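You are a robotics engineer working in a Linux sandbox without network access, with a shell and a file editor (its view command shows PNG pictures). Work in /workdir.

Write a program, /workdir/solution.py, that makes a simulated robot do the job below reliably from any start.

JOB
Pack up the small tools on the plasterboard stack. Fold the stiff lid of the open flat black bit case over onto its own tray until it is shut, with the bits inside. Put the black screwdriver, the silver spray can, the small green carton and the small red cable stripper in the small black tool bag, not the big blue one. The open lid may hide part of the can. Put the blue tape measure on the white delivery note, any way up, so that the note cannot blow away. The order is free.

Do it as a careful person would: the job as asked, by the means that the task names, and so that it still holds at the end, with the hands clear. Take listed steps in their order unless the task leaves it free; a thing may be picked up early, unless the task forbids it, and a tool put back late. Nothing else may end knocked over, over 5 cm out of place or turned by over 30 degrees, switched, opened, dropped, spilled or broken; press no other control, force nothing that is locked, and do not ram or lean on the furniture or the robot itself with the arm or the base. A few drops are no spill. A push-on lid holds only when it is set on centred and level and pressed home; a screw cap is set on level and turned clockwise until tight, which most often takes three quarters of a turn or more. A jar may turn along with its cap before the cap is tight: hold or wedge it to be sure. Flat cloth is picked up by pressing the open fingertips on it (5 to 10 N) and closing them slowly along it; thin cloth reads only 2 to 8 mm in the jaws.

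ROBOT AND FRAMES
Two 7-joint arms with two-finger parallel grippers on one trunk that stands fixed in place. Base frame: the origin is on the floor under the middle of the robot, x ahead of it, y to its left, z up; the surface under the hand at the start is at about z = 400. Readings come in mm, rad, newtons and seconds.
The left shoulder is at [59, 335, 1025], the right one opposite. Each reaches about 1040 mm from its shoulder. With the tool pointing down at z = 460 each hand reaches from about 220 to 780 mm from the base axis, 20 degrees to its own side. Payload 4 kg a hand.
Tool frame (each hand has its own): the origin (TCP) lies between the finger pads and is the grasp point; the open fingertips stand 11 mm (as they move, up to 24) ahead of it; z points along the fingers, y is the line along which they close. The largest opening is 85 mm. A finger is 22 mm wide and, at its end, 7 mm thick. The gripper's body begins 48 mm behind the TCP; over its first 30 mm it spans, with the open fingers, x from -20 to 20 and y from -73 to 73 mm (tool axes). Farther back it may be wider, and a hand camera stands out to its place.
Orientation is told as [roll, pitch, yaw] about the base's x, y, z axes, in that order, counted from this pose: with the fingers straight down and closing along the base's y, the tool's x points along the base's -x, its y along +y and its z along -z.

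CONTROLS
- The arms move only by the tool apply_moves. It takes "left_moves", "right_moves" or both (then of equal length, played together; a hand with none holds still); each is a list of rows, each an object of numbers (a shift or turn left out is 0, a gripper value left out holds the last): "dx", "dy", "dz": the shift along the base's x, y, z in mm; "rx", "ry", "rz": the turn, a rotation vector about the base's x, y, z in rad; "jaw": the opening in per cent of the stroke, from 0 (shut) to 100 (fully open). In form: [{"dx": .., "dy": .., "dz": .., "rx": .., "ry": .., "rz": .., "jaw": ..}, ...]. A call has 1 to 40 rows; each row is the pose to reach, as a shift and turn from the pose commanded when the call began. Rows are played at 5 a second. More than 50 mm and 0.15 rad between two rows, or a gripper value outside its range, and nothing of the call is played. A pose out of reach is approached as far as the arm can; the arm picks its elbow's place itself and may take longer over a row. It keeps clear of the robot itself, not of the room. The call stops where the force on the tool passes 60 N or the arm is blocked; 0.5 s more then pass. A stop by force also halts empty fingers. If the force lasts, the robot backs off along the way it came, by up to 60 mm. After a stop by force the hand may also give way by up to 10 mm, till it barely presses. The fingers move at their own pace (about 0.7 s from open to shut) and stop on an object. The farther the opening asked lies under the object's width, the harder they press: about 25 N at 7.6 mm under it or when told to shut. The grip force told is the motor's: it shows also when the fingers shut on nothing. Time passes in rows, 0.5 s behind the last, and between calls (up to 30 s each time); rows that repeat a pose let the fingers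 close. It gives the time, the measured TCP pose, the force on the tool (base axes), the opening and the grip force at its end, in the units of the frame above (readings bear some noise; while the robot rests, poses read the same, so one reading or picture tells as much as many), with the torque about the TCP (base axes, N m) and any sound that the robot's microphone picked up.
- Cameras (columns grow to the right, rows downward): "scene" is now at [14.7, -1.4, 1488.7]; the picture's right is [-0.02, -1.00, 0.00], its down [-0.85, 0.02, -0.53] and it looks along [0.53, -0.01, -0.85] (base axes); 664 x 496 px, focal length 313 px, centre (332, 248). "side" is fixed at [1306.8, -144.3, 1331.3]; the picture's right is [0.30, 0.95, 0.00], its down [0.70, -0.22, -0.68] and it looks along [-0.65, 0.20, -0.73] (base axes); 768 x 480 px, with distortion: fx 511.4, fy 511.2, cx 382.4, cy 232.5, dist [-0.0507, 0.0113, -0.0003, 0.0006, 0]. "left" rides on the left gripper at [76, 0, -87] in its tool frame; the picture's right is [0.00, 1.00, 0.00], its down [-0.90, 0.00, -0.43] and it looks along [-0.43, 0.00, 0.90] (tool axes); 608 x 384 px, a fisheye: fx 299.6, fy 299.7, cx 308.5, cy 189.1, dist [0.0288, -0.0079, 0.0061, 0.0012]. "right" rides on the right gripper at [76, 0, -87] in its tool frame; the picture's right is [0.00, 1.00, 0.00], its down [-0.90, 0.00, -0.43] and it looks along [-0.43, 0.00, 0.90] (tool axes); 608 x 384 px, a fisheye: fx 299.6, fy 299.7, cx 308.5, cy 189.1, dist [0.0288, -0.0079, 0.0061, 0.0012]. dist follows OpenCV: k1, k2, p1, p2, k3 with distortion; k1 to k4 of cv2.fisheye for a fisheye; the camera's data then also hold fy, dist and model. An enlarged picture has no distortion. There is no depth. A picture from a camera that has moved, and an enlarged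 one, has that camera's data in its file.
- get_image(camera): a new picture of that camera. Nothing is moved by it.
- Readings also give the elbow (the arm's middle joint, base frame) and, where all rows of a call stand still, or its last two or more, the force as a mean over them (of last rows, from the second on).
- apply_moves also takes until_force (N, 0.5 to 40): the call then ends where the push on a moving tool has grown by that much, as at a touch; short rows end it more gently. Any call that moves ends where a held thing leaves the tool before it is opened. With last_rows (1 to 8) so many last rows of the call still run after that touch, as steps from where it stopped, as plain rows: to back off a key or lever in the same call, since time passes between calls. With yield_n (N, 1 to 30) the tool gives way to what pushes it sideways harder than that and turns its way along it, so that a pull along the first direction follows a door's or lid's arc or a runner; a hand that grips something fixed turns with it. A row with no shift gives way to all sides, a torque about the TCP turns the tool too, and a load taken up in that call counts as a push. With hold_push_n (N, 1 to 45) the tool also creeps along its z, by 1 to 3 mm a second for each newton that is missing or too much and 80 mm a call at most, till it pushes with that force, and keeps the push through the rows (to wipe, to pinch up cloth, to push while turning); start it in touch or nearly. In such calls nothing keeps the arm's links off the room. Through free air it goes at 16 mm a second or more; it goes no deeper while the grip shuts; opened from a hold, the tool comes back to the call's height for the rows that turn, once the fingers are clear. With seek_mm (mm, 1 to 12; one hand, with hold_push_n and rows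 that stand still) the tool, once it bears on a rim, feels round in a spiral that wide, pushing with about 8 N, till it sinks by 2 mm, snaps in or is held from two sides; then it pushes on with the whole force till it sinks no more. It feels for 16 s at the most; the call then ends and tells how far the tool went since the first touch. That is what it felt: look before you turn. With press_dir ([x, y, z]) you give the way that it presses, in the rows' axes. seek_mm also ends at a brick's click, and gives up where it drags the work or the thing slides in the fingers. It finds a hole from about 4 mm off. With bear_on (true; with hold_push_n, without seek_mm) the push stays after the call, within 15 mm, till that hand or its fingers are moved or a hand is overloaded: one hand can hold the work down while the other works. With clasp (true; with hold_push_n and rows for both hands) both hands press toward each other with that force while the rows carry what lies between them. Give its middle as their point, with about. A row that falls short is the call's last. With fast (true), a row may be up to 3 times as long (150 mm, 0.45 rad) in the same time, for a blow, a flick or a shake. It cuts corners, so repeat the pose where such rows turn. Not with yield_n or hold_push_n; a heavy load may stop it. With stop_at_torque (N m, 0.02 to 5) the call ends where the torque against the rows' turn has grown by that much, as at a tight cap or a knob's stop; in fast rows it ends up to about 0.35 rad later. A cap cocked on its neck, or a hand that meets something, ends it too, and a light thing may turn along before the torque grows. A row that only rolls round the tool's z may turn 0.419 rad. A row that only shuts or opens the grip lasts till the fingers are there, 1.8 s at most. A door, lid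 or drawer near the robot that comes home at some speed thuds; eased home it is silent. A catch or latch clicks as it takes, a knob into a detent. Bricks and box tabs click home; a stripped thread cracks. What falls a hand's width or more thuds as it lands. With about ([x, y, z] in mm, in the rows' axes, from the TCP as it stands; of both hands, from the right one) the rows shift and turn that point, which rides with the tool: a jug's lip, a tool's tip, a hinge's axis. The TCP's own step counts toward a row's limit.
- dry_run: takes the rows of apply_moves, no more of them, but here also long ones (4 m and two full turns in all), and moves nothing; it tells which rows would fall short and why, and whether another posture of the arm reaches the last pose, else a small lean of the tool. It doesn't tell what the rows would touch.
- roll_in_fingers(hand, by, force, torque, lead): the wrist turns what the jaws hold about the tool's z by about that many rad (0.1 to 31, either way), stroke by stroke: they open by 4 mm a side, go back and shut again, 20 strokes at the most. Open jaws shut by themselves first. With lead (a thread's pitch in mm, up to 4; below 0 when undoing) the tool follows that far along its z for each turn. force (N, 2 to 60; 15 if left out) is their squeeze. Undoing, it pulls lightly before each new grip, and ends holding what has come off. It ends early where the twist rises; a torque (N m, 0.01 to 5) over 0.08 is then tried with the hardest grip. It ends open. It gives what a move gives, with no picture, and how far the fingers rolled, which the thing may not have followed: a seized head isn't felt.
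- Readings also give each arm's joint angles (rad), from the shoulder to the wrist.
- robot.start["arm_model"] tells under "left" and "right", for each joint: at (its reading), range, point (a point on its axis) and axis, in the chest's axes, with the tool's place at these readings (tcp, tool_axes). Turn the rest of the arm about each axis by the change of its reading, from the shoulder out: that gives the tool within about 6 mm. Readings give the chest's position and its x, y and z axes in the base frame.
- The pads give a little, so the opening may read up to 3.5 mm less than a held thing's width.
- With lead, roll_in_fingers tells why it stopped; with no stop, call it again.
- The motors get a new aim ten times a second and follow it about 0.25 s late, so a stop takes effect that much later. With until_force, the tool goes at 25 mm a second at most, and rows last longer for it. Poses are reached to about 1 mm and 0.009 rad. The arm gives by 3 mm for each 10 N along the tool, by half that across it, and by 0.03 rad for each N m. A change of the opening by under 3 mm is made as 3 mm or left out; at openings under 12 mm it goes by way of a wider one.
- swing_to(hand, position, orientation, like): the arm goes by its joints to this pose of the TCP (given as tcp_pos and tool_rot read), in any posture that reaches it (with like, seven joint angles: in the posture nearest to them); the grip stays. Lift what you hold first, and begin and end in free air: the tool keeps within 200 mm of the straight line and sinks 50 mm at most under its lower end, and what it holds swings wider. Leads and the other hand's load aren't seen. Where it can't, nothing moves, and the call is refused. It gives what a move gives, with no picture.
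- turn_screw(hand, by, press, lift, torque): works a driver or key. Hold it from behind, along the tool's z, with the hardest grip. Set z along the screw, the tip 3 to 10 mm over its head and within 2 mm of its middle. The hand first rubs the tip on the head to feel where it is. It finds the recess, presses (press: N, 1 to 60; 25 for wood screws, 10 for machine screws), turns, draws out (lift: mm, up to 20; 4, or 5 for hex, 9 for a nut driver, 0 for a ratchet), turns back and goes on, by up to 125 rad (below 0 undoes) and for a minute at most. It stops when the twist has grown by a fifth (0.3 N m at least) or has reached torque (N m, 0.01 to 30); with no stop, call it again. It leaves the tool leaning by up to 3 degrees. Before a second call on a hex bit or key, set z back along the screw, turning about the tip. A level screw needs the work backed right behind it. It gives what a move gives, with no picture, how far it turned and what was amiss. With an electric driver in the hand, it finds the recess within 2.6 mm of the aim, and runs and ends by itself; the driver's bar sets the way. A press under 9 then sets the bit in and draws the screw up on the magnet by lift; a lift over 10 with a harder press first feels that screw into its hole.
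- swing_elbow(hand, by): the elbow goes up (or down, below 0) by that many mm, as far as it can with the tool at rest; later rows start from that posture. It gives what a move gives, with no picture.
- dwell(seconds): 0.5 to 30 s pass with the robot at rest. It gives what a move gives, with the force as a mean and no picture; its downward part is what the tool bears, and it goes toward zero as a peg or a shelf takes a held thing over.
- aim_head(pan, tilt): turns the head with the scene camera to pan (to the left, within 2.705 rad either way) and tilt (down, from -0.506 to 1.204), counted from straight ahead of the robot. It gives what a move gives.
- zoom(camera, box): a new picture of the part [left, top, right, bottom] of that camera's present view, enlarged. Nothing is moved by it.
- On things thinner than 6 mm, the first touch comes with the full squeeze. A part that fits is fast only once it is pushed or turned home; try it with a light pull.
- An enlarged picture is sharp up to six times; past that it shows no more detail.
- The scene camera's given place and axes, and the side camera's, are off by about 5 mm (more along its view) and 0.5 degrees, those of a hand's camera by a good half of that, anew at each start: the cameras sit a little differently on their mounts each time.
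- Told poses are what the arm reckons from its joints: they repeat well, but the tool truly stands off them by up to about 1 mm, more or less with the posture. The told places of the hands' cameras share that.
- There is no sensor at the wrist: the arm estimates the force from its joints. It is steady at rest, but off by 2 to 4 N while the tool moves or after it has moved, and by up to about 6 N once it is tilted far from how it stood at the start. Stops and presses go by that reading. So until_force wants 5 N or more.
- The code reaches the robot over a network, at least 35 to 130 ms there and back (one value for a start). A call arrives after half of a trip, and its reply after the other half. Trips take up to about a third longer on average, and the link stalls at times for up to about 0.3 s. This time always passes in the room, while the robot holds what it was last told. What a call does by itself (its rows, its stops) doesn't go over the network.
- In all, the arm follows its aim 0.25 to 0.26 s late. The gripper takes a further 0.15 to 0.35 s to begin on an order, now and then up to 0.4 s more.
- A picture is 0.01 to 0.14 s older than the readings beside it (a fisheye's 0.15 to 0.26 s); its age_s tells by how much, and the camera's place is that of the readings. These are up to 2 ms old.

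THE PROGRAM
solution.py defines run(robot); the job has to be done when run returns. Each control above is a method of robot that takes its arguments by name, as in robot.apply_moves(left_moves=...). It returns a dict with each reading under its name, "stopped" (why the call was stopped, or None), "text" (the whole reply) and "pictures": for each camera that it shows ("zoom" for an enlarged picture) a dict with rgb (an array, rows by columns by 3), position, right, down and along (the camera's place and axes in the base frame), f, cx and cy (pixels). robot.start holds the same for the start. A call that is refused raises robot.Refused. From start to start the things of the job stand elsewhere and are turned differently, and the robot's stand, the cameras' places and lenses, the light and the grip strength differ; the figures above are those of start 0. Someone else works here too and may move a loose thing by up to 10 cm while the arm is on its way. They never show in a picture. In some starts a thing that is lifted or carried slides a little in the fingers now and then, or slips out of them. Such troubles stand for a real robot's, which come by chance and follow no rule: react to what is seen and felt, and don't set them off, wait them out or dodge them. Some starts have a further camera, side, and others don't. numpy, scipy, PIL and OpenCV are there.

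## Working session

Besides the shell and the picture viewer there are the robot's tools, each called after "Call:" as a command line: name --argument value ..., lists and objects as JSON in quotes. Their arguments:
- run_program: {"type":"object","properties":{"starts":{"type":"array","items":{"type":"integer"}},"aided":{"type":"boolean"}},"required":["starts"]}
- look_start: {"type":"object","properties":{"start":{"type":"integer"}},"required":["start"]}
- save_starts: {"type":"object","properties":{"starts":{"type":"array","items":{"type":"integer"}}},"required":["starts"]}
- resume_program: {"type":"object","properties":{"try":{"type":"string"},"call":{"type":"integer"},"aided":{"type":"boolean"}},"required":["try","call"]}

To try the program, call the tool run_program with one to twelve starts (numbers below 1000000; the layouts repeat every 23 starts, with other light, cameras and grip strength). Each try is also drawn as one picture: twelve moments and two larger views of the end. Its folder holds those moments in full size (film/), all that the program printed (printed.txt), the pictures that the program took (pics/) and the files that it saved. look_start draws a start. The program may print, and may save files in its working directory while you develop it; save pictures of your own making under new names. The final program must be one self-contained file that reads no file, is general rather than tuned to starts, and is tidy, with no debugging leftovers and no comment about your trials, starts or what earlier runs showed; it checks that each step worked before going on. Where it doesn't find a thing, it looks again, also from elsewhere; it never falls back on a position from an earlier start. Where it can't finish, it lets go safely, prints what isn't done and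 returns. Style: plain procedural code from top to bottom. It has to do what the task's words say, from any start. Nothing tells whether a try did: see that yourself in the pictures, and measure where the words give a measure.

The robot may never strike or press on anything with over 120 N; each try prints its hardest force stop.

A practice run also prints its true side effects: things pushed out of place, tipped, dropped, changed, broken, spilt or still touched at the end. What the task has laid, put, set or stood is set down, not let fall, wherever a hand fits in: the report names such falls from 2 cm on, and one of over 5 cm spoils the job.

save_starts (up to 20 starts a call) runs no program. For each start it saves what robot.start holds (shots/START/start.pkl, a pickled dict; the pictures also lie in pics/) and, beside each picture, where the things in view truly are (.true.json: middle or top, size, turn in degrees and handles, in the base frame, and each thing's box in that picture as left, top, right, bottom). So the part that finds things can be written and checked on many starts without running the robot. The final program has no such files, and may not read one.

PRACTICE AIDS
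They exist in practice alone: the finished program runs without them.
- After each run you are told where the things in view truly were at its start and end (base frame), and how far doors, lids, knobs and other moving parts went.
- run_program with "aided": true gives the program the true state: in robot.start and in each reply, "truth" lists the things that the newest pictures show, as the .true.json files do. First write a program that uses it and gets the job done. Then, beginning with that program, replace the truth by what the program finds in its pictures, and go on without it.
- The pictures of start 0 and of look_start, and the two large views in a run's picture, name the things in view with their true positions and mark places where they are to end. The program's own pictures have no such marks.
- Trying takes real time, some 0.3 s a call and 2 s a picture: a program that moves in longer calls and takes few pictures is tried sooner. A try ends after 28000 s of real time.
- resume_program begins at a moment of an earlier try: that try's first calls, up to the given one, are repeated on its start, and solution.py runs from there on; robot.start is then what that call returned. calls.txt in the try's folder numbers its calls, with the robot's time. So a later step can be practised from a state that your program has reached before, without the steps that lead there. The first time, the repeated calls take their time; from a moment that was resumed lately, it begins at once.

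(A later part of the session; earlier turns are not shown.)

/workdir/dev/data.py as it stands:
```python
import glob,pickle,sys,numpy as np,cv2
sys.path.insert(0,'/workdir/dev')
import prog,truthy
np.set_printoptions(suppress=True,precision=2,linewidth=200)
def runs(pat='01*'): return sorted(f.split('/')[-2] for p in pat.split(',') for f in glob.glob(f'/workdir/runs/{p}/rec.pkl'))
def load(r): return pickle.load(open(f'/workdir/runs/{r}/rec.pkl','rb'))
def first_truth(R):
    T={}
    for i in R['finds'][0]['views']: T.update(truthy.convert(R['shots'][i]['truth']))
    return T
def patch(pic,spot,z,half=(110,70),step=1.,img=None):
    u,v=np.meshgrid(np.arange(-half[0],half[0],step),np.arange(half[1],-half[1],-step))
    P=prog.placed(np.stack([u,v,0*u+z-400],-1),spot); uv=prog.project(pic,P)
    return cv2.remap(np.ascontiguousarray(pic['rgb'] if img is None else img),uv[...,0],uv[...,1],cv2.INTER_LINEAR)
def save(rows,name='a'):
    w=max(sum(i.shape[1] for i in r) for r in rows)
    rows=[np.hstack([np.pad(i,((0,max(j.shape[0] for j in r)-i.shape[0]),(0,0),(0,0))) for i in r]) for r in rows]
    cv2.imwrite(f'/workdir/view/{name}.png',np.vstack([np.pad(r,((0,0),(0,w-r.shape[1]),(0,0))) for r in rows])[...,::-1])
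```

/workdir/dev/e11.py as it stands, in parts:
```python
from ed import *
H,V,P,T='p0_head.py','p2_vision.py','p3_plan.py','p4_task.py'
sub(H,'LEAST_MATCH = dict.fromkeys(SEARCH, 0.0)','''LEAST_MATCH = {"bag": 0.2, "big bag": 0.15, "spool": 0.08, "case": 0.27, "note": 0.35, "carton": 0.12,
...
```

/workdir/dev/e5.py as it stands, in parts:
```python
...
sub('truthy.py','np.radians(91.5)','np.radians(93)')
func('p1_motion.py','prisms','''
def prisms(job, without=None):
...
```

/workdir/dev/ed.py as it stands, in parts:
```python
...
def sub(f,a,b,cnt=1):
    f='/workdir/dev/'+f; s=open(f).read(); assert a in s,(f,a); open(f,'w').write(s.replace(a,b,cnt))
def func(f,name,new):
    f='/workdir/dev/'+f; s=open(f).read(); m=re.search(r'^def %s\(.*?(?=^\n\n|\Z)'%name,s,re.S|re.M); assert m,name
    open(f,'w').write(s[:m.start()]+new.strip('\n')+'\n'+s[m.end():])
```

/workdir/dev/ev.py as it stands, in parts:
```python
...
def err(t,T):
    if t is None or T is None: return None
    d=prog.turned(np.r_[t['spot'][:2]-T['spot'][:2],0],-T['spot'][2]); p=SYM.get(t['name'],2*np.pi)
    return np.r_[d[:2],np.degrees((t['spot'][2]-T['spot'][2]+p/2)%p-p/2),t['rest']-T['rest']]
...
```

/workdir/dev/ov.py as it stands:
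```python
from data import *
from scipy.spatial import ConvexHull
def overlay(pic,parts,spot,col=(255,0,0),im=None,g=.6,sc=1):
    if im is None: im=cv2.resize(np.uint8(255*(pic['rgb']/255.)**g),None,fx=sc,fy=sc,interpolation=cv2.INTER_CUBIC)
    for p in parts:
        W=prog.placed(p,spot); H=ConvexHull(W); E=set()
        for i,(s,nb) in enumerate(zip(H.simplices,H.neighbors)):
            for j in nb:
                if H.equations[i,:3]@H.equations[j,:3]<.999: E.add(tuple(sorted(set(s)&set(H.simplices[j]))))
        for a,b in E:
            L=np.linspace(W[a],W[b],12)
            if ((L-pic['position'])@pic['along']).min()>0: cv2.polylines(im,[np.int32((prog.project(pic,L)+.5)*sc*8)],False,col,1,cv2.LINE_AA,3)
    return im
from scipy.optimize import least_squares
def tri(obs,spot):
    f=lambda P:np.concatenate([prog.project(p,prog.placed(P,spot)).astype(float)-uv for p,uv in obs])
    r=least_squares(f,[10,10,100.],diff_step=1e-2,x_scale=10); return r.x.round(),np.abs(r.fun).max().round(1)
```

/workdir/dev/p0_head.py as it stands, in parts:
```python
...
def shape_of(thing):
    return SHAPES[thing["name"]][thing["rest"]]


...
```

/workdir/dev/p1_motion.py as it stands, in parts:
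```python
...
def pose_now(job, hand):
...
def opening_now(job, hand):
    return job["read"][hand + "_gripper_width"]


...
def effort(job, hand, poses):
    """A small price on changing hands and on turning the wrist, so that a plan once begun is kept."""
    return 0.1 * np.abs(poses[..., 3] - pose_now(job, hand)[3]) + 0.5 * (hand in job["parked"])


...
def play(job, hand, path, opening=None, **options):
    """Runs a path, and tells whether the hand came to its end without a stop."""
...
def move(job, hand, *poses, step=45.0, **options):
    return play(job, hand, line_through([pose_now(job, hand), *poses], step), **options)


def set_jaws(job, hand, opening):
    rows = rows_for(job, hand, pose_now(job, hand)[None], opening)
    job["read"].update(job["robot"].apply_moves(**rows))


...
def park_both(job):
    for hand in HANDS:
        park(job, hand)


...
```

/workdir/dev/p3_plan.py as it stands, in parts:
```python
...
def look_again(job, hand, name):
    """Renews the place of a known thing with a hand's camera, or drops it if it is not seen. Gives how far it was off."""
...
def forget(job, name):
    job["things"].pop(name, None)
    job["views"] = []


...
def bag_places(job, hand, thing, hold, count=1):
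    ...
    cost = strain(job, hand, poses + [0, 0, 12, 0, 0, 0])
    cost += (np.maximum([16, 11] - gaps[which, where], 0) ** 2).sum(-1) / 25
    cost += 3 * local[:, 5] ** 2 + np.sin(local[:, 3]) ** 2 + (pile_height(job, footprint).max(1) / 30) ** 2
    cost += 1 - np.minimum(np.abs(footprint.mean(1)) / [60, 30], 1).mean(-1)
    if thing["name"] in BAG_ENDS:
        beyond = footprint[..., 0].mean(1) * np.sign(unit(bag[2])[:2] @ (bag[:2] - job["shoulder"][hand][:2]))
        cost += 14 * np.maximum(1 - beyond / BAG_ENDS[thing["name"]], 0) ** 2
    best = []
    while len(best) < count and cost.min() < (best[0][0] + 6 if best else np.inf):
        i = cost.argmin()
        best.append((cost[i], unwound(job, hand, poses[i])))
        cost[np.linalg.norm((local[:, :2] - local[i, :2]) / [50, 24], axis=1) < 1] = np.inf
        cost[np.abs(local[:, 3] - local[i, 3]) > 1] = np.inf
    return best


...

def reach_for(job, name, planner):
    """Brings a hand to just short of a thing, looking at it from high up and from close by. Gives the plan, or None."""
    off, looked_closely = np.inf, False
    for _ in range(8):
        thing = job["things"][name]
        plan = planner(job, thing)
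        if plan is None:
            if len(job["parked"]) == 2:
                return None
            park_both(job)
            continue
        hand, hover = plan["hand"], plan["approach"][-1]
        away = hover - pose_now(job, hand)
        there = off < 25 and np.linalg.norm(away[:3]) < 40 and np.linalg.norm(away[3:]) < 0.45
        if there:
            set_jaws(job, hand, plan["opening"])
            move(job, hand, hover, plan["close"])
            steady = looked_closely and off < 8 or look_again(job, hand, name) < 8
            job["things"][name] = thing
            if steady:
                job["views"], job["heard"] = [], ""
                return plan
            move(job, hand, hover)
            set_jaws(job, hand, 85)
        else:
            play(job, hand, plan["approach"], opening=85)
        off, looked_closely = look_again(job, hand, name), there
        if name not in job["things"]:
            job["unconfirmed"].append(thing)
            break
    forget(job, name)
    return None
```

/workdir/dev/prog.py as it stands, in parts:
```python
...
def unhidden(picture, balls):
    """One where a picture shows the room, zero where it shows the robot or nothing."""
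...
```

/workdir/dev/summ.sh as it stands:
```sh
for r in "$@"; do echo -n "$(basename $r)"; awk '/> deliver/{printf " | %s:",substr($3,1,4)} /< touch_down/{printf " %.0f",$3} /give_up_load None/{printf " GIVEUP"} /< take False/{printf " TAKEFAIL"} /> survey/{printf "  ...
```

View /workdir/runs/014_start23/film.png

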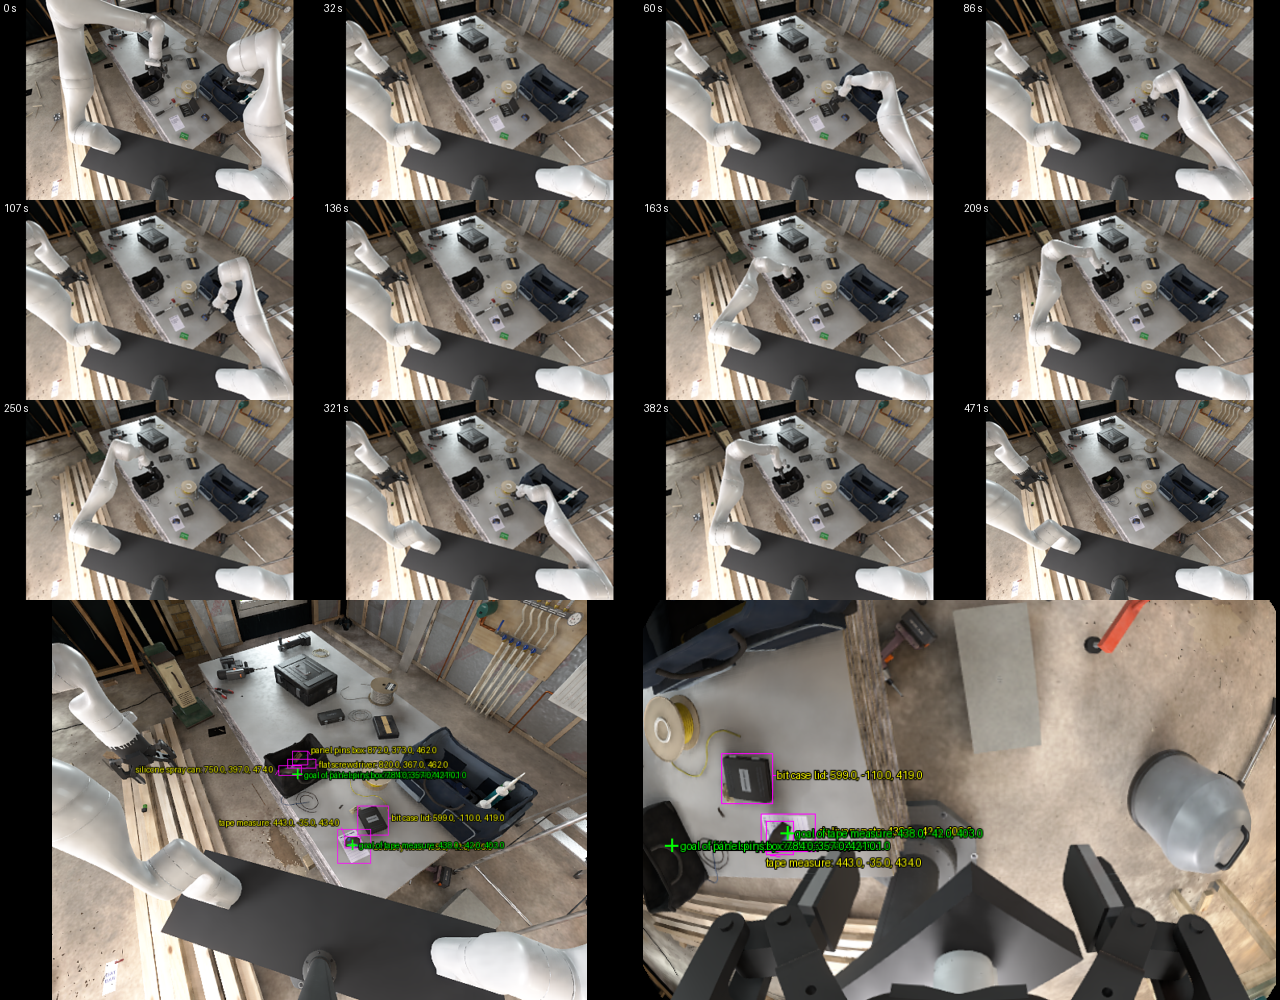

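```bash
cd /workdir; cat > dev/lg.sh <<'E'
grep -v '^ *#' $1/log.txt | grep -v -e '> choose_p' -e '> carry_over' -e '> touch_down' -e '< survey' | sed 's/array//g; s/np.float64//g; s/[][(),]//g; s/  */ /g; s/(1 is at the shoulder)//' | cut -c1-140
E
bash dev/lg.sh runs/014_start25 | head -60; grep -A22 '> put_in_bag' runs/014_start23/log.txt | tail -24 | cut -c1-220
```

```text
 > take_stock
 > survey
 find bag 0 1 2 3 4 5 310.59 704.71 3.23 0 0.39 true 302. 707. 0.1 0 2.8s
 find big bag 0 1 2 3 4 5 962.05 154.97 1.62 0 0.29 true 963. 158. 1.62 0 2.0s
 find spool 0 1 2 3 4 5 685.7 453.6 0.06 0 0.45 true 683. 451. 0. 0 0.6s
 find case 0 1 2 3 4 5 508.14 245.62 2.95 0 0.47 true 507.27 244.94 2.93 0 4.5s
 find note 0 1 2 3 4 5 341.13 184. 1.47 0 0.61 true 340. 180. 1.48 0 0.7s
 find carton 0 1 2 3 4 5 352.53 -55.05 3.45 0 0.46 true 352. -57. -2.84 0 0.8s
 find stripper 0 1 2 3 4 5 504.32 536.1 1.42 0 0.53 true 504. 537. -1.75 0 0.6s
 find tape 0 1 2 3 4 5 535.81 70.76 1.78 0 0.56 true 536. 68. -1.36 0 1.0s
 find screwdriver 0 1 2 3 4 5 301.69 355.11 0.01 0 0.28 true 300. 350. 0. 0 1.6s
 find can 0 1 2 3 4 5 706.22 339.06 4.13 0 0.17 true 709. 334. -2.2 0 1.9s
 < take_stock None cpu 17.2
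 > shut_case
 > fold_lid
 < choose_path 'left' 2.1 587.98 230.04 517.39 1.38 0.52 0.17 489.66 249.23 486.68 1.38 0.52 -0.84 cpu 0.1
 find case 6 507.45 248.35 2.93 0 0.52 true 507.27 244.94 2.93 0 0.6s
 < choose_path 'left' 1.5 586.99 231.31 517.39 1.36 -0.52 0.17 489.04 252.29 486.68 1.36 -0.52 -0.84 cpu 0.1
 find case 7 506.93 245.9 2.95 0 0.38 true 507.27 244.94 2.93 0 0.8s
 < choose_path 'left' 1.6 586.77 230.32 517.39 1.38 0.52 0.17 488.44 249.51 486.68 1.38 0.52 -0.84 cpu 0.1
 find case 8 507.41 248.36 2.93 0 0.52 true 507.27 244.94 2.93 0 0.7s
 < choose_path 'left' 1.5 586.95 231.32 517.39 1.36 -0.52 0.17 488.99 252.3 486.68 1.36 -0.52 -0.84 cpu 0.1
 find case 9 505.71 246.16 2.95 0 0.38 true 507.27 244.94 2.93 0 0.6s
 < choose_path 'left' 1.6 585.53 230.46 517.39 1.38 0.52 0.17 487.23 249.8 486.68 1.38 0.52 -0.84 cpu 0.1
 find case 10 507.47 248.36 2.93 0 0.52 true 507.27 244.94 2.93 0 0.7s
 < choose_path 'left' 1.5 587.01 231.33 517.39 1.36 -0.52 0.17 489.05 252.31 486.68 1.36 -0.52 -0.84 cpu 0.1
 find case 11 505.77 246.17 2.95 0 0.4 true 507.27 244.94 2.93 0 0.6s
 < choose_path 'left' 1.6 585.59 230.47 517.39 1.38 0.52 0.17 487.29 249.81 486.68 1.38 0.52 -0.84 cpu 0.1
 find case 12 507.43 248.35 2.93 0 0.51 true 507.27 244.94 2.93 0 0.7s
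 < choose_path 'left' 1.5 586.94 231.21 517.39 1.36 -0.52 0.17 489.01 252.32 486.68 1.36 -0.52 -0.84 cpu 0.1
 find case 13 505.73 246.16 2.95 0 0.4 true 507.27 244.94 2.93 0 0.5s
 < fold_lid False cpu 6.8
 > survey
 find case 14 15 16 17 18 19 507.9 245.66 2.95 0 0.46 true 507.27 244.94 2.93 0 4.5s
 > fold_lid
 < choose_path 'left' 2.1 587.73 230.08 517.39 1.38 0.52 0.17 489.41 249.27 486.68 1.38 0.52 -0.84 cpu 0.1
 find case 20 507.2 248.35 2.93 0 0.51 true 507.27 244.94 2.93 0 0.8s
 < choose_path 'left' 1.6 586.76 231.42 517.39 1.36 -0.52 0.17 488.78 252.26 486.68 1.36 -0.52 -0.84 cpu 0.1
 find case 21 506.16 243.45 2.95 0 0.39 true 507.27 244.94 2.93 0 0.7s
 < choose_path 'left' 1.6 586. 227.87 517.39 1.38 0.52 0.17 487.67 247.06 486.68 1.38 0.52 -0.84 cpu 0.1
 find case 22 507.12 248.36 2.93 0 0.51 true 507.27 244.94 2.93 0 0.7s
 < choose_path 'left' 1.5 586.66 231.33 517.39 1.36 -0.52 0.17 488.7 252.31 486.68 1.36 -0.52 -0.84 cpu 0.1
 find case 23 506.34 244.74 2.95 0 0.39 true 507.27 244.94 2.93 0 0.6s
 < choose_path 'left' 1.6 586.16 229.05 517.39 1.38 0.52 0.17 487.86 248.38 486.68 1.38 0.52 -0.84 cpu 0.1
 find case 24 507.99 246.92 2.93 0 0.52 true 507.27 244.94 2.93 0 0.6s
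 < choose_path 'left' 1.5 587.51 229.78 517.39 1.36 -0.52 0.17 489.58 250.89 486.68 1.36 -0.52 -0.84 cpu 0.1
 find case 25 506.2 244.75 2.95 0 0.39 true 507.27 244.94 2.93 0 0.7s
 < choose_path 'left' 1.6 585.99 228.95 517.39 1.38 0.52 0.17 487.72 248.42 486.68 1.38 0.52 -0.84 cpu 0.1
 find case 26 506.91 248.38 2.93 0 0.51 true 507.27 244.94 2.93 0 0.6s
 < choose_path 'left' 1.5 586.43 231.24 517.39 1.36 -0.52 0.17 488.5 252.35 486.68 1.36 -0.52 -0.84 cpu 0.1
 find case 27 506.49 244.28 2.95 0 0.38 true 507.27 244.94 2.93 0 0.8s
 < fold_lid False cpu 7.0
 > survey
 find case 28 29 30 31 32 33 508.05 246.86 2.93 0 0.48 true 507.27 244.94 2.93 0 4.4s
 > fold_lid
 < choose_path 'left' 2.1 587.61 229.93 517.39 1.36 -0.52 0.17 489.63 250.78 486.68 1.36 -0.52 -0.84 cpu 0.1
 find case 34 506.26 244.68 2.95 0 0.42 true 507.27 244.94 2.93 0 0.5s
 < choose_path 'left' 1.6 586.1 229.09 517.39 1.38 0.52 0.17 487.77 248.29 486.68 1.38 0.52 -0.84 cpu 0.1
 find case 35 506.49 245.86 2.93 0 0.5 true 507.27 244.94 2.93 0 0.8s
 < choose_path 'left' 1.6 586.05 228.94 517.39 1.36 -0.52 0.17 488.06 249.78 486.68 1.36 -0.52 -0.84 cpu 0.1
--
    > put_in_bag
       > carry_over
          #226 425s apply left n=22 [830.0, 347.0, 670.0] w 48.9 43.6 F [1.2, -0.8, 0.1] J [-0.3, 1.4, -0.6, 0.9, 0.8, 0.7, 0.6]
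       < carry_over [830.04 346.83 460.29  -0.9    0.26   0.28] cpu 0.0
       > touch_down
          #228 432s apply left n=31 [832.0, 347.0, 529.0] w 48.9 43.8 F [2.2, -2.5, 5.7] J [-0.2, 1.6, -0.6, 0.7, 0.8, 0.5, 0.7]
          #229 434s apply left n=29 [834.0, 347.0, 528.0] w 48.9 43.4 F [-0.5, -0.3, 2.4] J [-0.2, 1.6, -0.6, 0.7, 0.8, 0.5, 0.7] stopped in row 4 (left hand): the force on the tool changed by as much as was asked; the c
       < touch_down 67.71300504692192 cpu 0.0
       #230 435s apply left n=1 [834.0, 346.0, 528.0] w 63.2 0.1 F [0.6, -1.1, 0.8] J [-0.2, 1.6, -0.6, 0.7, 0.8, 0.5, 0.7]
       #231 437s apply left n=7 [834.0, 346.0, 656.0] w 63.2 0.2 F [0.5, -1.7, 1.4] J [-0.2, 1.4, -0.6, 0.9, 0.7, 0.6, 0.6]
       #232 438s apply left n=1 [834.0, 346.0, 656.0] w 85.3 0.0 F [0.5, -1.9, 1.3] J [-0.2, 1.4, -0.6, 0.9, 0.7, 0.6, 0.6]
    < put_in_bag True cpu 0.1
 < deliver True cpu 16.9
 > take_stock
    > survey
       #233 443s apply left n=23 [300.0, 600.0, 950.0] w 85.3 0.1 F [0.6, -0.1, 1.6] J [-1.0, 0.3, -0.2, 1.9, 0.1, 1.0, -0.1]
       #234 447s apply right n=14 [431.0, -248.0, 867.0] w 84.8 0.0 F [-0.5, -0.3, -0.1] J [0.7, 0.4, 0.7, 2.1, -0.4, 0.6, 0.0]
       #236 449s apply right n=7 [598.0, -210.0, 861.0] w 84.8 0.0 F [-1.7, -0.9, -0.3] J [0.7, 0.6, 0.6, 1.8, -0.5, 0.5, -0.0]
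       #238 452s apply right n=8 [752.0, -341.0, 860.0] w 84.8 0.0 F [-1.7, 0.4, 0.9] J [0.3, 0.9, 0.5, 1.3, -0.5, 0.8, 0.2]
       #240 456s apply right n=19 [300.0, -599.0, 950.0] w 84.8 0.0 F [0.6, 1.3, 0.4] J [-0.1, 0.3, 0.9, 2.0, -0.3, 1.0, 0.3]
       #241 460s apply left n=17 [481.0, 129.0, 866.0] w 85.3 0.0 F [-0.8, -0.4, 1.0] J [0.1, 0.6, -0.5, 1.8, 0.5, 0.8, -0.8]
       #243 463s apply left n=7 [632.0, 48.0, 861.0] w 85.3 0.1 F [-0.6, -0.8, 1.9] J [0.3, 0.8, -0.4, 1.4, 0.6, 0.7, -0.9]
       #245 465s apply left n=8 [815.0, 135.0, 860.0] w 85.3 0.2 F [-1.0, -1.1, 1.3] J [0.1, 1.1, -0.5, 0.7, 0.6, 1.0, -0.4]
```

```bash
cd /workdir/dev; cat > e12.py <<'E'
from ed import *
H,V,P,T='p0_head.py','p2_vision.py','p3_plan.py','p4_task.py'
func(P,'reach_for','''def reach_for(job, name, planner):
    """Brings a hand to just short of a thing, looking at it from high up and from close by. Gives the plan, or None."""
    off, looked_closely = np.inf, False
    for attempt in range(8):
        thing = job["things"][name]
        plan = planner(job, thing)
        if plan is None:
            if len(job["parked"]) == 2:
                return None
            park_both(job)
            continue
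        hand, hover = plan["hand"], plan["approach"][-1]
        away = hover - pose_now(job, hand)
        there = np.linalg.norm(away[:3]) < 40 and np.linalg.norm(away[3:]) < 0.45
        if not there and not play(job, hand, plan["approach"], opening=85):
            off = np.inf
        going_in = off < 25 and (there or attempt > 1)
        if going_in:
            set_jaws(job, hand, plan["opening"])
            move(job, hand, hover, plan["close"])
            steady = looked_closely and off < 8 or look_again(job, hand, name) < 8
            job["things"][name] = thing
            if steady:
                job["views"], job["heard"] = [], ""
                return plan
            move(job, hand, hover)
        if opening_now(job, hand) < 80:
            set_jaws(job, hand, 85)
        off, looked_closely = look_again(job, hand, name), going_in
        if name not in job["things"]:
            job["unconfirmed"].append(thing)
            break
    forget(job, name)
    return None
''')
sub(P,"best[0][0] + 6 if best","best[0][0] + 14 if best")
sub(P,"np.linalg.norm((local[:, :2] - local[i, :2]) / [50, 24], axis=1)","np.linalg.norm((local[:, :2] - local[i, :2]) / [40, 22], axis=1)")
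sub('p1_motion.py',"return 0.1 * np.abs(poses[..., 3] - pose_now(job, hand)[3]) + 0.5","return np.abs(poses[..., 3:] - pose_now(job, hand)[3:]) @ [0.1, 0.3, 0.3] + 0.5")
E
python3 e12.py; python3 build.py; bash summ.sh ../runs/01[0123]_* | sed 's/case:True//; s/ S//g' | cut -c1-130
```

```text
010_start10  | tape: 0 | scre: 28 23 | stri: 31 39 31 37 30 | can: -1 33 34 29 | cart: 78 77 78 0 GIVEUP 76 77 77 81 6 GIVEUP TAKE
010_start3  | tape: 1 | scre: 27 | stri: 36 | can: 6 35 | cart: TAKEFAIL TAKEFAIL TAKEFAIL 77 59
010_start5  | tape: 0 | scre: 24 33 35 24 | stri: 30 30 16 | can: 0 30 39 30 38 30 | cart: 40 46 37 29
010_start6  | tape: -0 | scre: 21 | stri: 32 19 | can: 24 20 | cart: 41 48 72 73 41
010_start7  | tape: 1 | scre: TAKEFAIL 26 21 | stri: 33 48 42 33 | can: 0 41 34 30 | cart: 41 52 41
010_start9  | tape: 2 | scre: 26 | stri: 41 56 41 | can: 6 53 | cart: 45
011_start11  | tape: 7 | scre: 26 21 | stri: GIVEUP TAKEFAIL TAKEFAIL 30 22 | can: 8 37 45 37 | cart: 41 40 28 61 32
011_start12  | tape: 1 | scre: 30 23 | stri: 32 29 32 28 | can: -0 25 25 24 | cart: 41 39 28 57 28
011_start13  | tape: TAKEFAIL TAKEFAIL TAKEFAIL TAKEFAIL TAKEFAIL 0 | scre: 38 31 | stri: TAKEFAIL TAKEFAIL TAKEFAIL TAKEFAIL TAKE
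011_start14  | tape: 0 | scre: 27 23 | stri: 30 39 30 38 33 | can: 0 35 33 25 30 25 | cart: 7 GIVEUP 41 40 58 41
011_start15  | tape: 1 0 | scre: 11 | stri: 27 30 14 | can: 29 26 25 40 24 | cart: TAKEFAIL 42 40 56 40
011_start16  | tape: 1 | scre: 31 19 | stri: 31 31 30 | can: 0 33 45 34 | cart: 53 72 85 56
011_start17  | tape: 1 | scre: 26 | stri: 36 | can: 2 30 36 31 | cart: 2 42
011_start18  | tape: 0 | scre: 24 12 | stri: 27 29 19 | can: 25 31 24 44 24 | cart: TAKEFAIL 41 56 36 70 32
012_start13  | tape: 3 | scre: TAKEFAIL 34 22 | stri: TAKEFAIL TAKEFAIL TAKEFAIL TAKEFAIL TAKEFAIL TAKEFAIL TAKEFAIL TAKEFAIL | ca
012_start15  | tape: 0 | scre: 12 | stri: 28 31 15 | can: 25 25 25 | cart: 42 43 40 43
012_start19  | tape: 0 | scre: 25 20 | stri: 30 33 31 37 31 | can: 1 33 46 32 27 | cart: 64 67 72 64 6 GIVEUP 63 70 68 5 GIVEUP 63
012_start20  | tape: -0 | scre: 26 21 | stri: 31 38 31 | can: 0 30 | cart: 1 TAKEFAIL 44 46 79 42
013_start13  | tape: 16 25 GIVEUP 0 | scre: 31 21 | stri: 38 38 39 | can: 7 30 | cart: 60
013_start2  | tape: 1 | scre: 11 | stri: 28 31 14 | can: 29 | cart: 40 39
013_start21  | tape: 0 | scre: 28 25 | stri: 44 48 47 | can: 0 41 | cart: 40
013_start22  | tape: 1 | scre: 31 22 | stri: 30 30 49 38 30 | can: 2 32 | cart: 50
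```

Call:
run_program --starts '[26,27,29,31,36,38]' --aided true

```text
start 26: the program ran to its end; ended at 473 s after 221 calls; force stops 0; side effects: none; picture: runs/015_start26/film.png
truly, at the start (base frame, mm): bit case lid middle [714.0, -178.0, 468.0], turned to 100.0 degrees (shut 0.0, open 110.0); flat screwdriver middle [601.0, 106.0, 415.0], turned -45.0 degrees; silicone spray can middle [879.0, -194.0, 426.0], turned -81.0 degrees; cable stripper middle [768.0, 139.0, 413.0], turned 13.0 degrees; panel pins box middle [349.0, -208.0, 420.0], turned 166.0 degrees; tape measure middle [651.0, -337.0, 433.0], turned -82.0 degrees; delivery note middle [509.0, -42.0, 400.0], its own corners [[419.0, -49.0, 400.0], [485.0, -130.0, 400.0], [600.0, -36.0, 400.0], [533.0, 45.0, 400.0]], 100% lying open; driver bit middle [634.0, -136.0, 407.0], turned -57.0 degrees; driver bit middle [648.0, -120.0, 407.0], turned -62.0 degrees
truly, at the end (base frame, mm): bit case lid middle [677.0, -110.0, 419.0], turned to -0.0 degrees (shut 0.0, open 110.0); flat screwdriver middle [892.0, 366.0, 466.0], turned -25.0 degrees; small tool bag top [854.0, 357.0, 421.0], turned -39.0 degrees; silicone spray can middle [857.0, 434.0, 472.0], turned -166.0 degrees; cable stripper middle [840.0, 362.0, 441.0], turned -29.0 degrees; panel pins box middle [924.0, 335.0, 484.0], turned 150.0 degrees; tape measure middle [508.0, -38.0, 434.0], turned -80.0 degrees; delivery note middle [508.0, -43.0, 400.0], its own corners [[417.0, -50.0, 400.0], [484.0, -131.0, 400.0], [598.0, -37.0, 400.0], [531.0, 44.0, 400.0]], 100% lying open
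truly, parts that move: bit case lid turns from 0 (shut) to 110 (open) degrees: 100 at the start, -0 to 101.2 on the way, -0 at the end

start 27: the program ran to its end; ended at 554 s after 279 calls; force stops 0; side effects: none; picture: runs/015_start27/film.png
truly, at the start (base frame, mm): bit case lid middle [644.0, -178.0, 468.0], turned to 100.0 degrees (shut 0.0, open 110.0); flat screwdriver middle [530.0, 106.0, 415.0], turned -45.0 degrees; small tool bag top [784.0, 357.0, 421.0], turned -39.0 degrees; silicone spray can middle [808.0, -195.0, 426.0], turned -81.0 degrees; cable stripper middle [724.0, 64.0, 413.0], turned -73.0 degrees; panel pins box middle [373.0, -206.0, 420.0], turned 120.0 degrees; tape measure middle [493.0, -256.0, 433.0], turned -127.0 degrees; delivery note middle [438.0, -42.0, 400.0], its own corners [[348.0, -49.0, 400.0], [415.0, -130.0, 400.0], [529.0, -36.0, 400.0], [462.0, 45.0, 400.0]], 100% lying open; frame sealant cartridge middle [681.0, -557.0, 570.0], turned -5.0 degrees
truly, at the end (base frame, mm): bit case lid middle [598.0, -109.0, 419.0], turned to -0.0 degrees (shut 0.0, open 110.0); flat screwdriver middle [827.0, 350.0, 465.0], turned -71.0 degrees; small tool bag top [784.0, 357.0, 421.0], turned -39.0 degrees; silicone spray can middle [713.0, 368.0, 462.0], turned -96.0 degrees; cable stripper middle [787.0, 347.0, 436.0], turned -42.0 degrees; panel pins box middle [822.0, 347.0, 491.0], turned 139.0 degrees; tape measure middle [441.0, -41.0, 434.0], turned -141.0 degrees; delivery note middle [438.0, -42.0, 400.0], its own corners [[348.0, -49.0, 400.0], [415.0, -130.0, 400.0], [529.0, -36.0, 400.0], [462.0, 45.0, 400.0]], 100% lying open
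truly, parts that move: bit case lid turns from 0 (shut) to 110 (open) degrees: 100 at the start, -0 to 102 on the way, -0 at the end

start 29: the program ran to its end; ended at 402 s after 194 calls; force stops 0; side effects: none; picture: runs/015_start29/film.png
truly, at the start (base frame, mm): bit case lid middle [631.0, 329.0, 468.0], turned to 100.0 degrees (shut 0.0, open 110.0); flat screwdriver middle [271.0, 304.0, 415.0], turned 104.0 degrees; small tool bag top [352.0, 807.0, 421.0], turned 6.0 degrees; silicone spray can middle [759.0, 434.0, 426.0], turned -36.0 degrees; cable stripper middle [606.0, 685.0, 413.0], turned 31.0 degrees; panel pins box middle [486.0, 81.0, 420.0], turned 70.0 degrees; tape measure middle [732.0, 49.0, 433.0], turned -44.0 degrees; delivery note middle [390.0, 280.0, 400.0], its own corners [[331.0, 211.0, 400.0], [435.0, 201.0, 400.0], [449.0, 349.0, 400.0], [345.0, 359.0, 400.0]], 100% lying open
truly, at the end (base frame, mm): bit case lid middle [556.0, 345.0, 419.0], turned to -0.0 degrees (shut 0.0, open 110.0); flat screwdriver middle [354.0, 866.0, 449.0], turned -1.0 degrees; small tool bag top [352.0, 807.0, 421.0], turned 6.0 degrees; silicone spray can middle [318.0, 811.0, 471.0], turned 85.0 degrees; cable stripper middle [296.0, 787.0, 444.0], turned -1.0 degrees; panel pins box middle [444.0, 865.0, 484.0], turned 178.0 degrees; tape measure middle [392.0, 282.0, 433.0], turned -125.0 degrees; delivery note middle [389.0, 280.0, 400.0], its own corners [[330.0, 212.0, 400.0], [434.0, 202.0, 400.0], [449.0, 349.0, 400.0], [344.0, 359.0, 400.0]], 100% lying open
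truly, parts that move: bit case lid turns from 0 (shut) to 110 (open) degrees: 100 at the start, -0 to 101.1 on the way, -0 at the end

start 31: the program ran to its end; ended at 425 s after 196 calls; force stops 0; side effects: none; picture: runs/015_start31/film.png
truly, at the start (base frame, mm): bit case lid middle [714.0, -178.0, 468.0], turned to 100.0 degrees (shut 0.0, open 110.0); flat screwdriver middle [558.0, 128.0, 415.0], turned 127.0 degrees; small tool bag top [854.0, 357.0, 421.0], turned -39.0 degrees; silicone spray can middle [879.0, -194.0, 426.0], turned -81.0 degrees; cable stripper middle [635.0, 163.0, 413.0], turned 136.0 degrees; panel pins box middle [343.0, -184.0, 420.0], turned -132.0 degrees; tape measure middle [411.0, -111.0, 433.0], turned 115.0 degrees; delivery note middle [509.0, -42.0, 400.0], its own corners [[419.0, -49.0, 400.0], [485.0, -130.0, 400.0], [600.0, -36.0, 400.0], [533.0, 45.0, 400.0]], 100% lying open
truly, at the end (base frame, mm): bit case lid middle [678.0, -111.0, 419.0], turned to -0.0 degrees (shut 0.0, open 110.0); flat screwdriver middle [830.0, 345.0, 440.0], turned 164.0 degrees; small tool bag top [854.0, 357.0, 421.0], turned -39.0 degrees; silicone spray can middle [856.0, 436.0, 462.0], turned -129.0 degrees; cable stripper middle [824.0, 380.0, 434.0], turned 142.0 degrees; panel pins box middle [922.0, 351.0, 477.0], turned -46.0 degrees; tape measure middle [513.0, -38.0, 434.0], turned 100.0 degrees; delivery note middle [509.0, -42.0, 400.0], its own corners [[418.0, -49.0, 400.0], [485.0, -130.0, 400.0], [599.0, -35.0, 400.0], [532.0, 45.0, 400.0]], 100% lying open
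truly, parts that move: bit case lid turns from 0 (shut) to 110 (open) degrees: 100 at the start, -0 to 101.5 on the way, -0 at the end

start 36: the program ran to its end; ended at 547 s after 260 calls; force stops 0; side effects: none; picture: runs/015_start36/film.png
truly, at the start (base frame, mm): bit case lid middle [679.0, -213.0, 468.0], turned to 100.0 degrees (shut 0.0, open 110.0); flat screwdriver middle [508.0, 94.0, 415.0], turned -144.0 degrees; small tool bag top [819.0, 322.0, 421.0], turned -39.0 degrees; silicone spray can middle [843.0, -230.0, 426.0], turned -81.0 degrees; cable stripper middle [740.0, 121.0, 413.0], turned -46.0 degrees; panel pins box middle [438.0, -316.0, 420.0], turned 54.0 degrees; tape measure middle [700.0, -370.0, 433.0], turned -136.0 degrees; delivery note middle [474.0, -78.0, 400.0], its own corners [[383.0, -84.0, 400.0], [450.0, -165.0, 400.0], [564.0, -71.0, 400.0], [498.0, 10.0, 400.0]], 100% lying open
truly, at the end (base frame, mm): bit case lid middle [642.0, -146.0, 419.0], turned to -0.0 degrees (shut 0.0, open 110.0); flat screwdriver middle [798.0, 306.0, 445.0], turned 166.0 degrees; small tool bag top [819.0, 322.0, 421.0], turned -39.0 degrees; silicone spray can middle [783.0, 348.0, 466.0], turned -104.0 degrees; cable stripper middle [872.0, 369.0, 436.0], turned -51.0 degrees; panel pins box middle [846.0, 241.0, 461.0], turned 138.0 degrees; tape measure middle [473.0, -79.0, 434.0], turned -81.0 degrees; delivery note middle [474.0, -78.0, 400.0], its own corners [[383.0, -84.0, 400.0], [450.0, -165.0, 400.0], [564.0, -71.0, 400.0], [498.0, 10.0, 400.0]], 100% lying open
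truly, parts that move: bit case lid turns from 0 (shut) to 110 (open) degrees: 100 at the start, -0 to 101.8 on the way, -0 at the end

start 38: the program ran to its end; ended at 395 s after 195 calls; force stops 0; side effects: none; picture: runs/015_start38/film.png
truly, at the start (base frame, mm): bit case lid middle [581.0, 279.0, 468.0], turned to 100.0 degrees (shut 0.0, open 110.0); flat screwdriver middle [296.0, 373.0, 415.0], turned 5.0 degrees; small tool bag top [302.0, 757.0, 421.0], turned 6.0 degrees; silicone spray can middle [709.0, 384.0, 426.0], turned -36.0 degrees; cable stripper middle [570.0, 691.0, 413.0], turned -35.0 degrees; panel pins box middle [297.0, 114.0, 420.0], turned 172.0 degrees; tape measure middle [416.0, 107.0, 433.0], turned 2.0 degrees; delivery note middle [340.0, 230.0, 400.0], its own corners [[281.0, 161.0, 400.0], [385.0, 151.0, 400.0], [399.0, 299.0, 400.0], [295.0, 309.0, 400.0]], 100% lying open
truly, at the end (base frame, mm): bit case lid middle [507.0, 293.0, 419.0], turned to -0.0 degrees (shut 0.0, open 110.0); flat screwdriver middle [308.0, 749.0, 436.0], turned 3.0 degrees; small tool bag top [302.0, 757.0, 421.0], turned 6.0 degrees; silicone spray can middle [269.0, 770.0, 474.0], turned 73.0 degrees; cable stripper middle [253.0, 699.0, 436.0], turned 2.0 degrees; panel pins box middle [376.0, 775.0, 475.0], turned 2.0 degrees; tape measure middle [336.0, 229.0, 434.0], turned -5.0 degrees; delivery note middle [340.0, 230.0, 400.0], its own corners [[280.0, 161.0, 400.0], [385.0, 151.0, 400.0], [399.0, 298.0, 400.0], [295.0, 309.0, 400.0]], 100% lying open
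truly, parts that move: bit case lid turns from 0 (shut) to 110 (open) degrees: 100 at the start, -0 to 101.1 on the way, -0 at the end
```

```bash
cd /workdir; bash dev/summ.sh runs/015_*; cat > dev/fe.py <<'E'
"fe.py pattern: errors of the finds logged in aided runs"
from data import *
import ev,collections
G=collections.defaultdict(list)
for r in runs(sys.argv[1]):
    R=load(r)
    for f in R['finds']:
        e=ev.err(f['found'],f['truth']); n=f['name']; lim=[25,20,6] if n in('big bag','spool') else [11,10,11]
        if e is None or (np.abs(e[:3])>lim).any() or e[3]: print(r,n,f['views'][0],len(f['views']),'near' if f['near'] else '',None if e is None else e.round(),f['found'] and round(float(f['found']['score']),2),f['truth'] and f['truth']['spot'].round())
        else: G[n,len(f['views'])>1].append(np.r_[e[:3],f['found']['score']])
if len(sys.argv)>2:
  for k,v in G.items(): v=np.array(v); print(k,len(v),v[:,:3].mean(0).round(1),v[:,:3].std(0).round(1),np.percentile(v[:,3],[0,10,50]))
E
cd dev; python3 fe.py '014*,015*' 1; grep -h -o -E "(heard|sound)[^;]*|the held thing[^;]*" ../runs/015*/log.txt | sort | uniq -c
```

```text
015_start26 S case:True | tape: -0 | stri: 30 27 | scre: 27 S | can: -0 53 | cart: 1 39 S case:True | tape:
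015_start27 S case:True | tape: 0 | stri: 40 33 31 31 | scre: GIVEUP S 30 29 30 S | can: 1 49 40 48 47 38 | cart: 46 54 47 50 S case:True | tape:
015_start29 S case:True | tape: 1 | stri: 14 | scre: 27 36 27 S | can: 37 | cart: 41 41 40 43 S case:True | tape:
015_start31 S case:True | tape: 1 | stri: 30 | scre: 28 S | can: 0 49 | cart: 62 S case:True | tape:
015_start36 S case:True | tape: 0 | stri: 30 28 32 | scre: 34 34 27 S | can: -1 44 | cart: 2 55 55 81 55 S case:True | tape:
015_start38 S case:True | tape: 0 | stri: 15 | scre: 32 27 22 S | can: 28 | cart: 41 41 43 77 41 S case:True | tape:
014_start25 screwdriver 51 1 near [-116.   -6.   88.    0.] 0.34 [282. 293.  -0.]
014_start25 screwdriver 52 1 near [ 2. 10.  5.  0.] 0.31 [282. 293.  -0.]
015_start27 case 28 6 near [ 1. -4. -1. -1.] 0.37 [ 598. -111.    2.]
015_start27 case 42 6 near [ 1. -3.  0. -1.] 0.35 [ 598. -111.    2.]
015_start38 can 0 6  [-14.  -4. 178.   0.] 0.14 [709. 384.  -2.]
015_start38 can 20 6 near [-10.   4. 178.   0.] 0.14 [709. 384.  -2.]
015_start38 can 26 1 near [-13.   5. 174.   0.] 0.21 [709. 384.  -2.]
015_start38 can 27 1 near [-15.   2. 179.   0.] 0.16 [709. 384.  -2.]
('bag', True) 25 [ 5.   1.  -1.7] [2.1 2.7 1.2] [0.34 0.34 0.36]
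('big bag', True) 24 [-0.8 -1.5 -0.9] [2.8 2.3 0.8] [0.25 0.26 0.28]
('spool', True) 24 [2.8 3.  0. ] [1.8 2.4 0. ] [0.32 0.34 0.39]
('case', True) 24 [-0.9 -1.   0.4] [1.9 2.1 0.7] [0.37 0.39 0.45]
('note', True) 24 [ 2.5 -0.4  0.1] [2.9 0.9 0.4] [0.48 0.52 0.62]
('carton', True) 16 [-0.6 -2.2  0.3] [3.2 1.4 1.8] [0.31 0.34 0.47]
('stripper', True) 8 [ 0.9 -0.1  0.6] [2.1 1.4 0.8] [0.49 0.51 0.55]
('tape', True) 24 [-0.1 -0.  -0.1] [2.7 2.  1. ] [0.48 0.49 0.62]
('screwdriver', True) 9 [1.3 0.8 0. ] [1.6 3.7 0.8] [0.24 0.27 0.34]
('can', True) 14 [-3.9 -1.9 -1.2] [1.6 2.3 3.3] [0.13 0.16 0.17]
('case', False) 68 [-0.1 -1.1  0.3] [2.4 2.3 0.8] [0.32 0.38 0.49]
('tape', False) 25 [ 0.2  0.8 -0.5] [2.7 2.4 2.8] [0.39 0.43 0.5 ]
('note', False) 8 [ 1.  -1.2  0.1] [2.2 1.9 0.6] [0.63 0.64 0.74]
('stripper', False) 16 [1.5 0.3 0.5] [3.4 2.2 1.2] [0.41 0.45 0.51]
('screwdriver', False) 19 [-0.1  1.7  1.4] [2.2 2.8 1.7] [0.27 0.28 0.34]
('can', False) 31 [ 0.1 -1.3 -0.5] [3.6 2.3 1.3] [0.13 0.15 0.19]
('carton', False) 24 [ 0.7  1.  -0.4] [1.6 2.8 0.7] [0.45 0.5  0.66]
      2 heard: click stopped in row 10 (left hand): the force on the tool changed by as much as was asked
      1 heard: click stopped in row 10 (right hand): the force on the tool changed by as much as was asked
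      3 heard: click stopped in row 11 (right hand): the force on the tool changed by as much as was asked
      1 the held thing left the tool
```

```bash
cd /workdir; bash dev/lg.sh runs/014_start25 | grep -A24 'deliver screw' | head -30; grep -A48 'deliver screwdriver' runs/015_start27/log.txt | head -48 | grep -v '> choose\|> carry\|> touch' | sed 's/array//g; s/np.float64//g; s/[][(),]//g; s/  */ /g' | cut -c1-200; cd dev; cat > k5.py <<'E'
"k5.py run ids: pictures with the fit that the run made"
from data import *
from ov import *
R=load(sys.argv[1]); A=[]
for i in map(int,sys.argv[2:]):
    s=R['shots'][i]; v=dict(s['picture'],seen=prog.unhidden(s['picture'],s['balls'])); im=None
    for f in R['finds']:
        if i in f['views'] and f['found']: im=overlay(v,prog.shape_of(f['found']),f['found']['spot'],im=im)
    A.append(overlay(v,[],0) if im is None else im)
save([A[i:i+2] for i in range(0,len(A),2)])
E
python3 k5.py 014_start25 49 50 51 52
```

```text
 > deliver screwdriver
 > take screwdriver
 < choose_plan 'left' 1.1 -47.41 0. 28.11 0. -0.35 0.0 None cpu 0.7
 find screwdriver 50 298.22 355.11 0.05 0 0.41 true 300. 350. 0. 0 0.3s
 < choose_plan 'left' 1.1 -47.41 0. 28.11 0. -0.35 0.0 None cpu 0.7
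 find screwdriver 51 166.21 288.54 1.51 0 0.34 true 282. 293. -0.02 0 0.3s
 find screwdriver 52 284.18 303.01 0.08 0 0.31 true 282. 293. -0.02 0 0.3s
 < choose_plan 'left' 1.2 -47.41 0. 28.11 0. -0.35 0.0 None cpu 0.7
 find screwdriver 53 285.36 297.4 0.04 0 0.41 true 282. 293. -0.02 0 0.3s
 < choose_plan 'left' 1.2 -47.41 0. 28.11 0. -0.35 0.0 None cpu 0.7
 find screwdriver 54 284.89 296.91 0.03 0 0.34 true 282. 293. -0.02 0 0.4s
 < take True cpu 5.0
 > put_in_bag
 < carry_over 258.5 725. 450.17 0.09 -0.35 0.28 cpu 0.0
 < touch_down 27.03456399068159 cpu 0.0
 < touch_down 21.678897567973365 cpu 0.0
 < put_in_bag True cpu 0.1
 < deliver True cpu 5.1
 > take_stock
 > survey
 find bag 55 56 57 58 59 60 312.03 704.84 3.24 0 0.39 true 302. 707. 0.1 0 2.3s
 find big bag 55 56 57 58 59 60 962.05 154.97 1.62 0 0.3 true 963. 158. 1.62 0 0.7s
 find spool 55 56 57 58 59 60 685.74 452.6 0.07 0 0.43 true 683. 451. 0. 0 0.4s
 find case 55 56 57 58 59 60 507.48 245.33 2.93 6 0.39 true 506.27 244.94 2.93 6 3.0s
 find note 55 56 57 58 59 60 340.85 183.32 1.48 0 0.62 true 339. 180. 1.47 0 0.6s
 > deliver screwdriver
 > take screwdriver
 < choose_plan 'left' 3.3 -52. 0. 25.72 0. 0. 0.0 None cpu 0.7
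 #99 195s apply left n=14 496.0 143.0 535.0 w 84.7 0.1 F 2.8 1.8 1.9 J 0.4 1.3 -0.1 1.6 0.2 0.2 0.2
 find screwdriver 18 531.54 109.09 5.54 0 0.36 true 530. 106. -0.79 0 0.3s
 < choose_plan 'left' 3.1 -52. 0. 25.72 0. 0. 0.0 None cpu 0.7
 #103 198s apply left n=1 496.0 143.0 536.0 w 58.8 0.1 F 2.8 1.7 1.9 J 0.4 1.3 -0.1 1.6 0.2 0.2 0.2
 #104 199s apply left n=4 493.0 145.0 460.0 w 58.8 0.0 F -0.4 0.8 0.3 J 0.4 1.4 -0.0 1.5 0.2 0.2 0.2
 find screwdriver 19 530.86 108.35 5.52 0 0.28 true 530. 106. -0.79 0 0.2s
 #106 201s apply left n=8 494.0 144.0 426.0 w 58.8 0.1 F -0.3 2.9 0.6 J 0.4 1.5 -0.0 1.5 0.2 0.2 0.2
 #107 203s apply left n=1 494.0 144.0 426.0 w 33.7 44.8 F -0.6 2.9 1.0 J 0.4 1.5 -0.0 1.5 0.2 0.2 0.2
 #108 204s apply left n=5 493.0 144.0 453.0 w 33.3 45.1 F 1.4 1.5 0.6 J 0.4 1.5 -0.0 1.5 0.2 0.2 0.2
 < take True cpu 2.1
 > put_in_bag
 #110 206s apply left n=15 528.0 180.0 555.0 w 20.7 0.1 F 0.6 1.5 -0.4 J 0.3 1.2 -0.0 1.6 0.2 0.3 0.2 stopped in row 4 left hand: the held thing left the tool; the commanded pose is now the measured o
 < carry_over None cpu 0.0
 < put_in_bag False cpu 0.0
 > give_up_load
 > put_down_here
 #111 207s apply left n=1 528.0 180.0 555.0 w 42.9 0.0 F 0.4 1.6 -0.4 J 0.3 1.2 -0.0 1.6 0.2 0.3 0.2
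 #112 209s apply left n=6 527.0 179.0 656.0 w 42.9 0.0 F 1.9 2.6 1.9 J 0.3 1.0 -0.1 1.7 0.2 0.4 0.2
 #113 210s apply left n=1 528.0 180.0 656.0 w 85.1 0.0 F 2.0 2.6 0.8 J 0.3 1.0 -0.1 1.7 0.2 0.4 0.2
 < put_down_here None cpu 0.0
 < give_up_load None cpu 0.0
 > survey
 #114 215s apply left n=20 300.0 600.0 950.0 w 85.1 0.1 F 1.6 2.3 2.8 J -0.5 0.2 0.4 1.9 -0.1 1.0 0.1
 #115 218s apply right n=14 446.0 -221.0 868.0 w 85.1 0.0 F -1.3 -0.4 0.8 J 0.7 0.4 0.5 2.1 -0.3 0.6 -0.1
 #117 221s apply right n=7 610.0 -173.0 861.0 w 85.1 0.1 F 0.5 -1.2 0.9 J 0.7 0.7 0.5 1.7 -0.3 0.5 -0.1
 #119 223s apply right n=8 771.0 -295.0 860.0 w 85.1 0.1 F -0.8 -1.0 1.6 J 0.2 0.9 0.4 1.2 -0.4 0.8 0.1
 #121 228s apply right n=20 300.0 -600.0 950.0 w 85.1 0.1 F -0.2 -0.6 1.7 J -0.2 0.3 0.8 1.9 -0.2 1.0 0.3
 #122 231s apply left n=16 472.0 158.0 867.0 w 85.1 0.1 F 2.0 1.1 2.5 J 0.4 0.5 -0.1 1.9 0.1 0.7 -0.5
 #124 233s apply left n=7 627.0 87.0 861.0 w 85.1 0.0 F 0.9 2.7 1.9 J 0.5 0.7 0.0 1.5 0.2 0.6 -0.6
 #126 236s apply left n=8 805.0 185.0 861.0 w 85.1 0.0 F 1.3 2.3 0.3 J 0.2 1.0 -0.1 0.9 0.1 0.9 -0.2
 #128 241s apply left n=22 299.0 600.0 950.0 w 85.1 0.0 F 1.8 2.7 1.4 J -0.6 0.2 0.3 1.9 -0.1 1.0 0.1
 < survey None cpu 0.8
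 find bag 20 21 22 23 24 25 791.27 356.05 5.58 0 0.36 true 784. 357. -0.68 0 3.0s
 find screwdriver 20 21 22 23 24 25 528.93 119.48 5.6 0 0.39 true 525. 119. -0.7 0 1.6s
 > take screwdriver
 < choose_plan 'left' 3.8 -52. 0. 25.72 0. 0. 0.0 None cpu 0.7
 #131 251s apply left n=21 490.0 152.0 548.0 w 85.1 0.0 F -0.2 1.0 2.1 J 0.4 1.2 -0.0 1.7 0.2 0.2 0.1
 find screwdriver 26 526.86 119.41 5.61 0 0.38 true 525. 119. -0.7 0 0.3s
 < choose_plan 'left' 3.2 -52. 0. 25.72 0. 0. 0.0 None cpu 0.7
 #135 254s apply left n=1 490.0 152.0 548.0 w 59.2 0.2 F 0.2 1.7 1.7 J 0.4 1.2 -0.0 1.7 0.2 0.2 0.1
```

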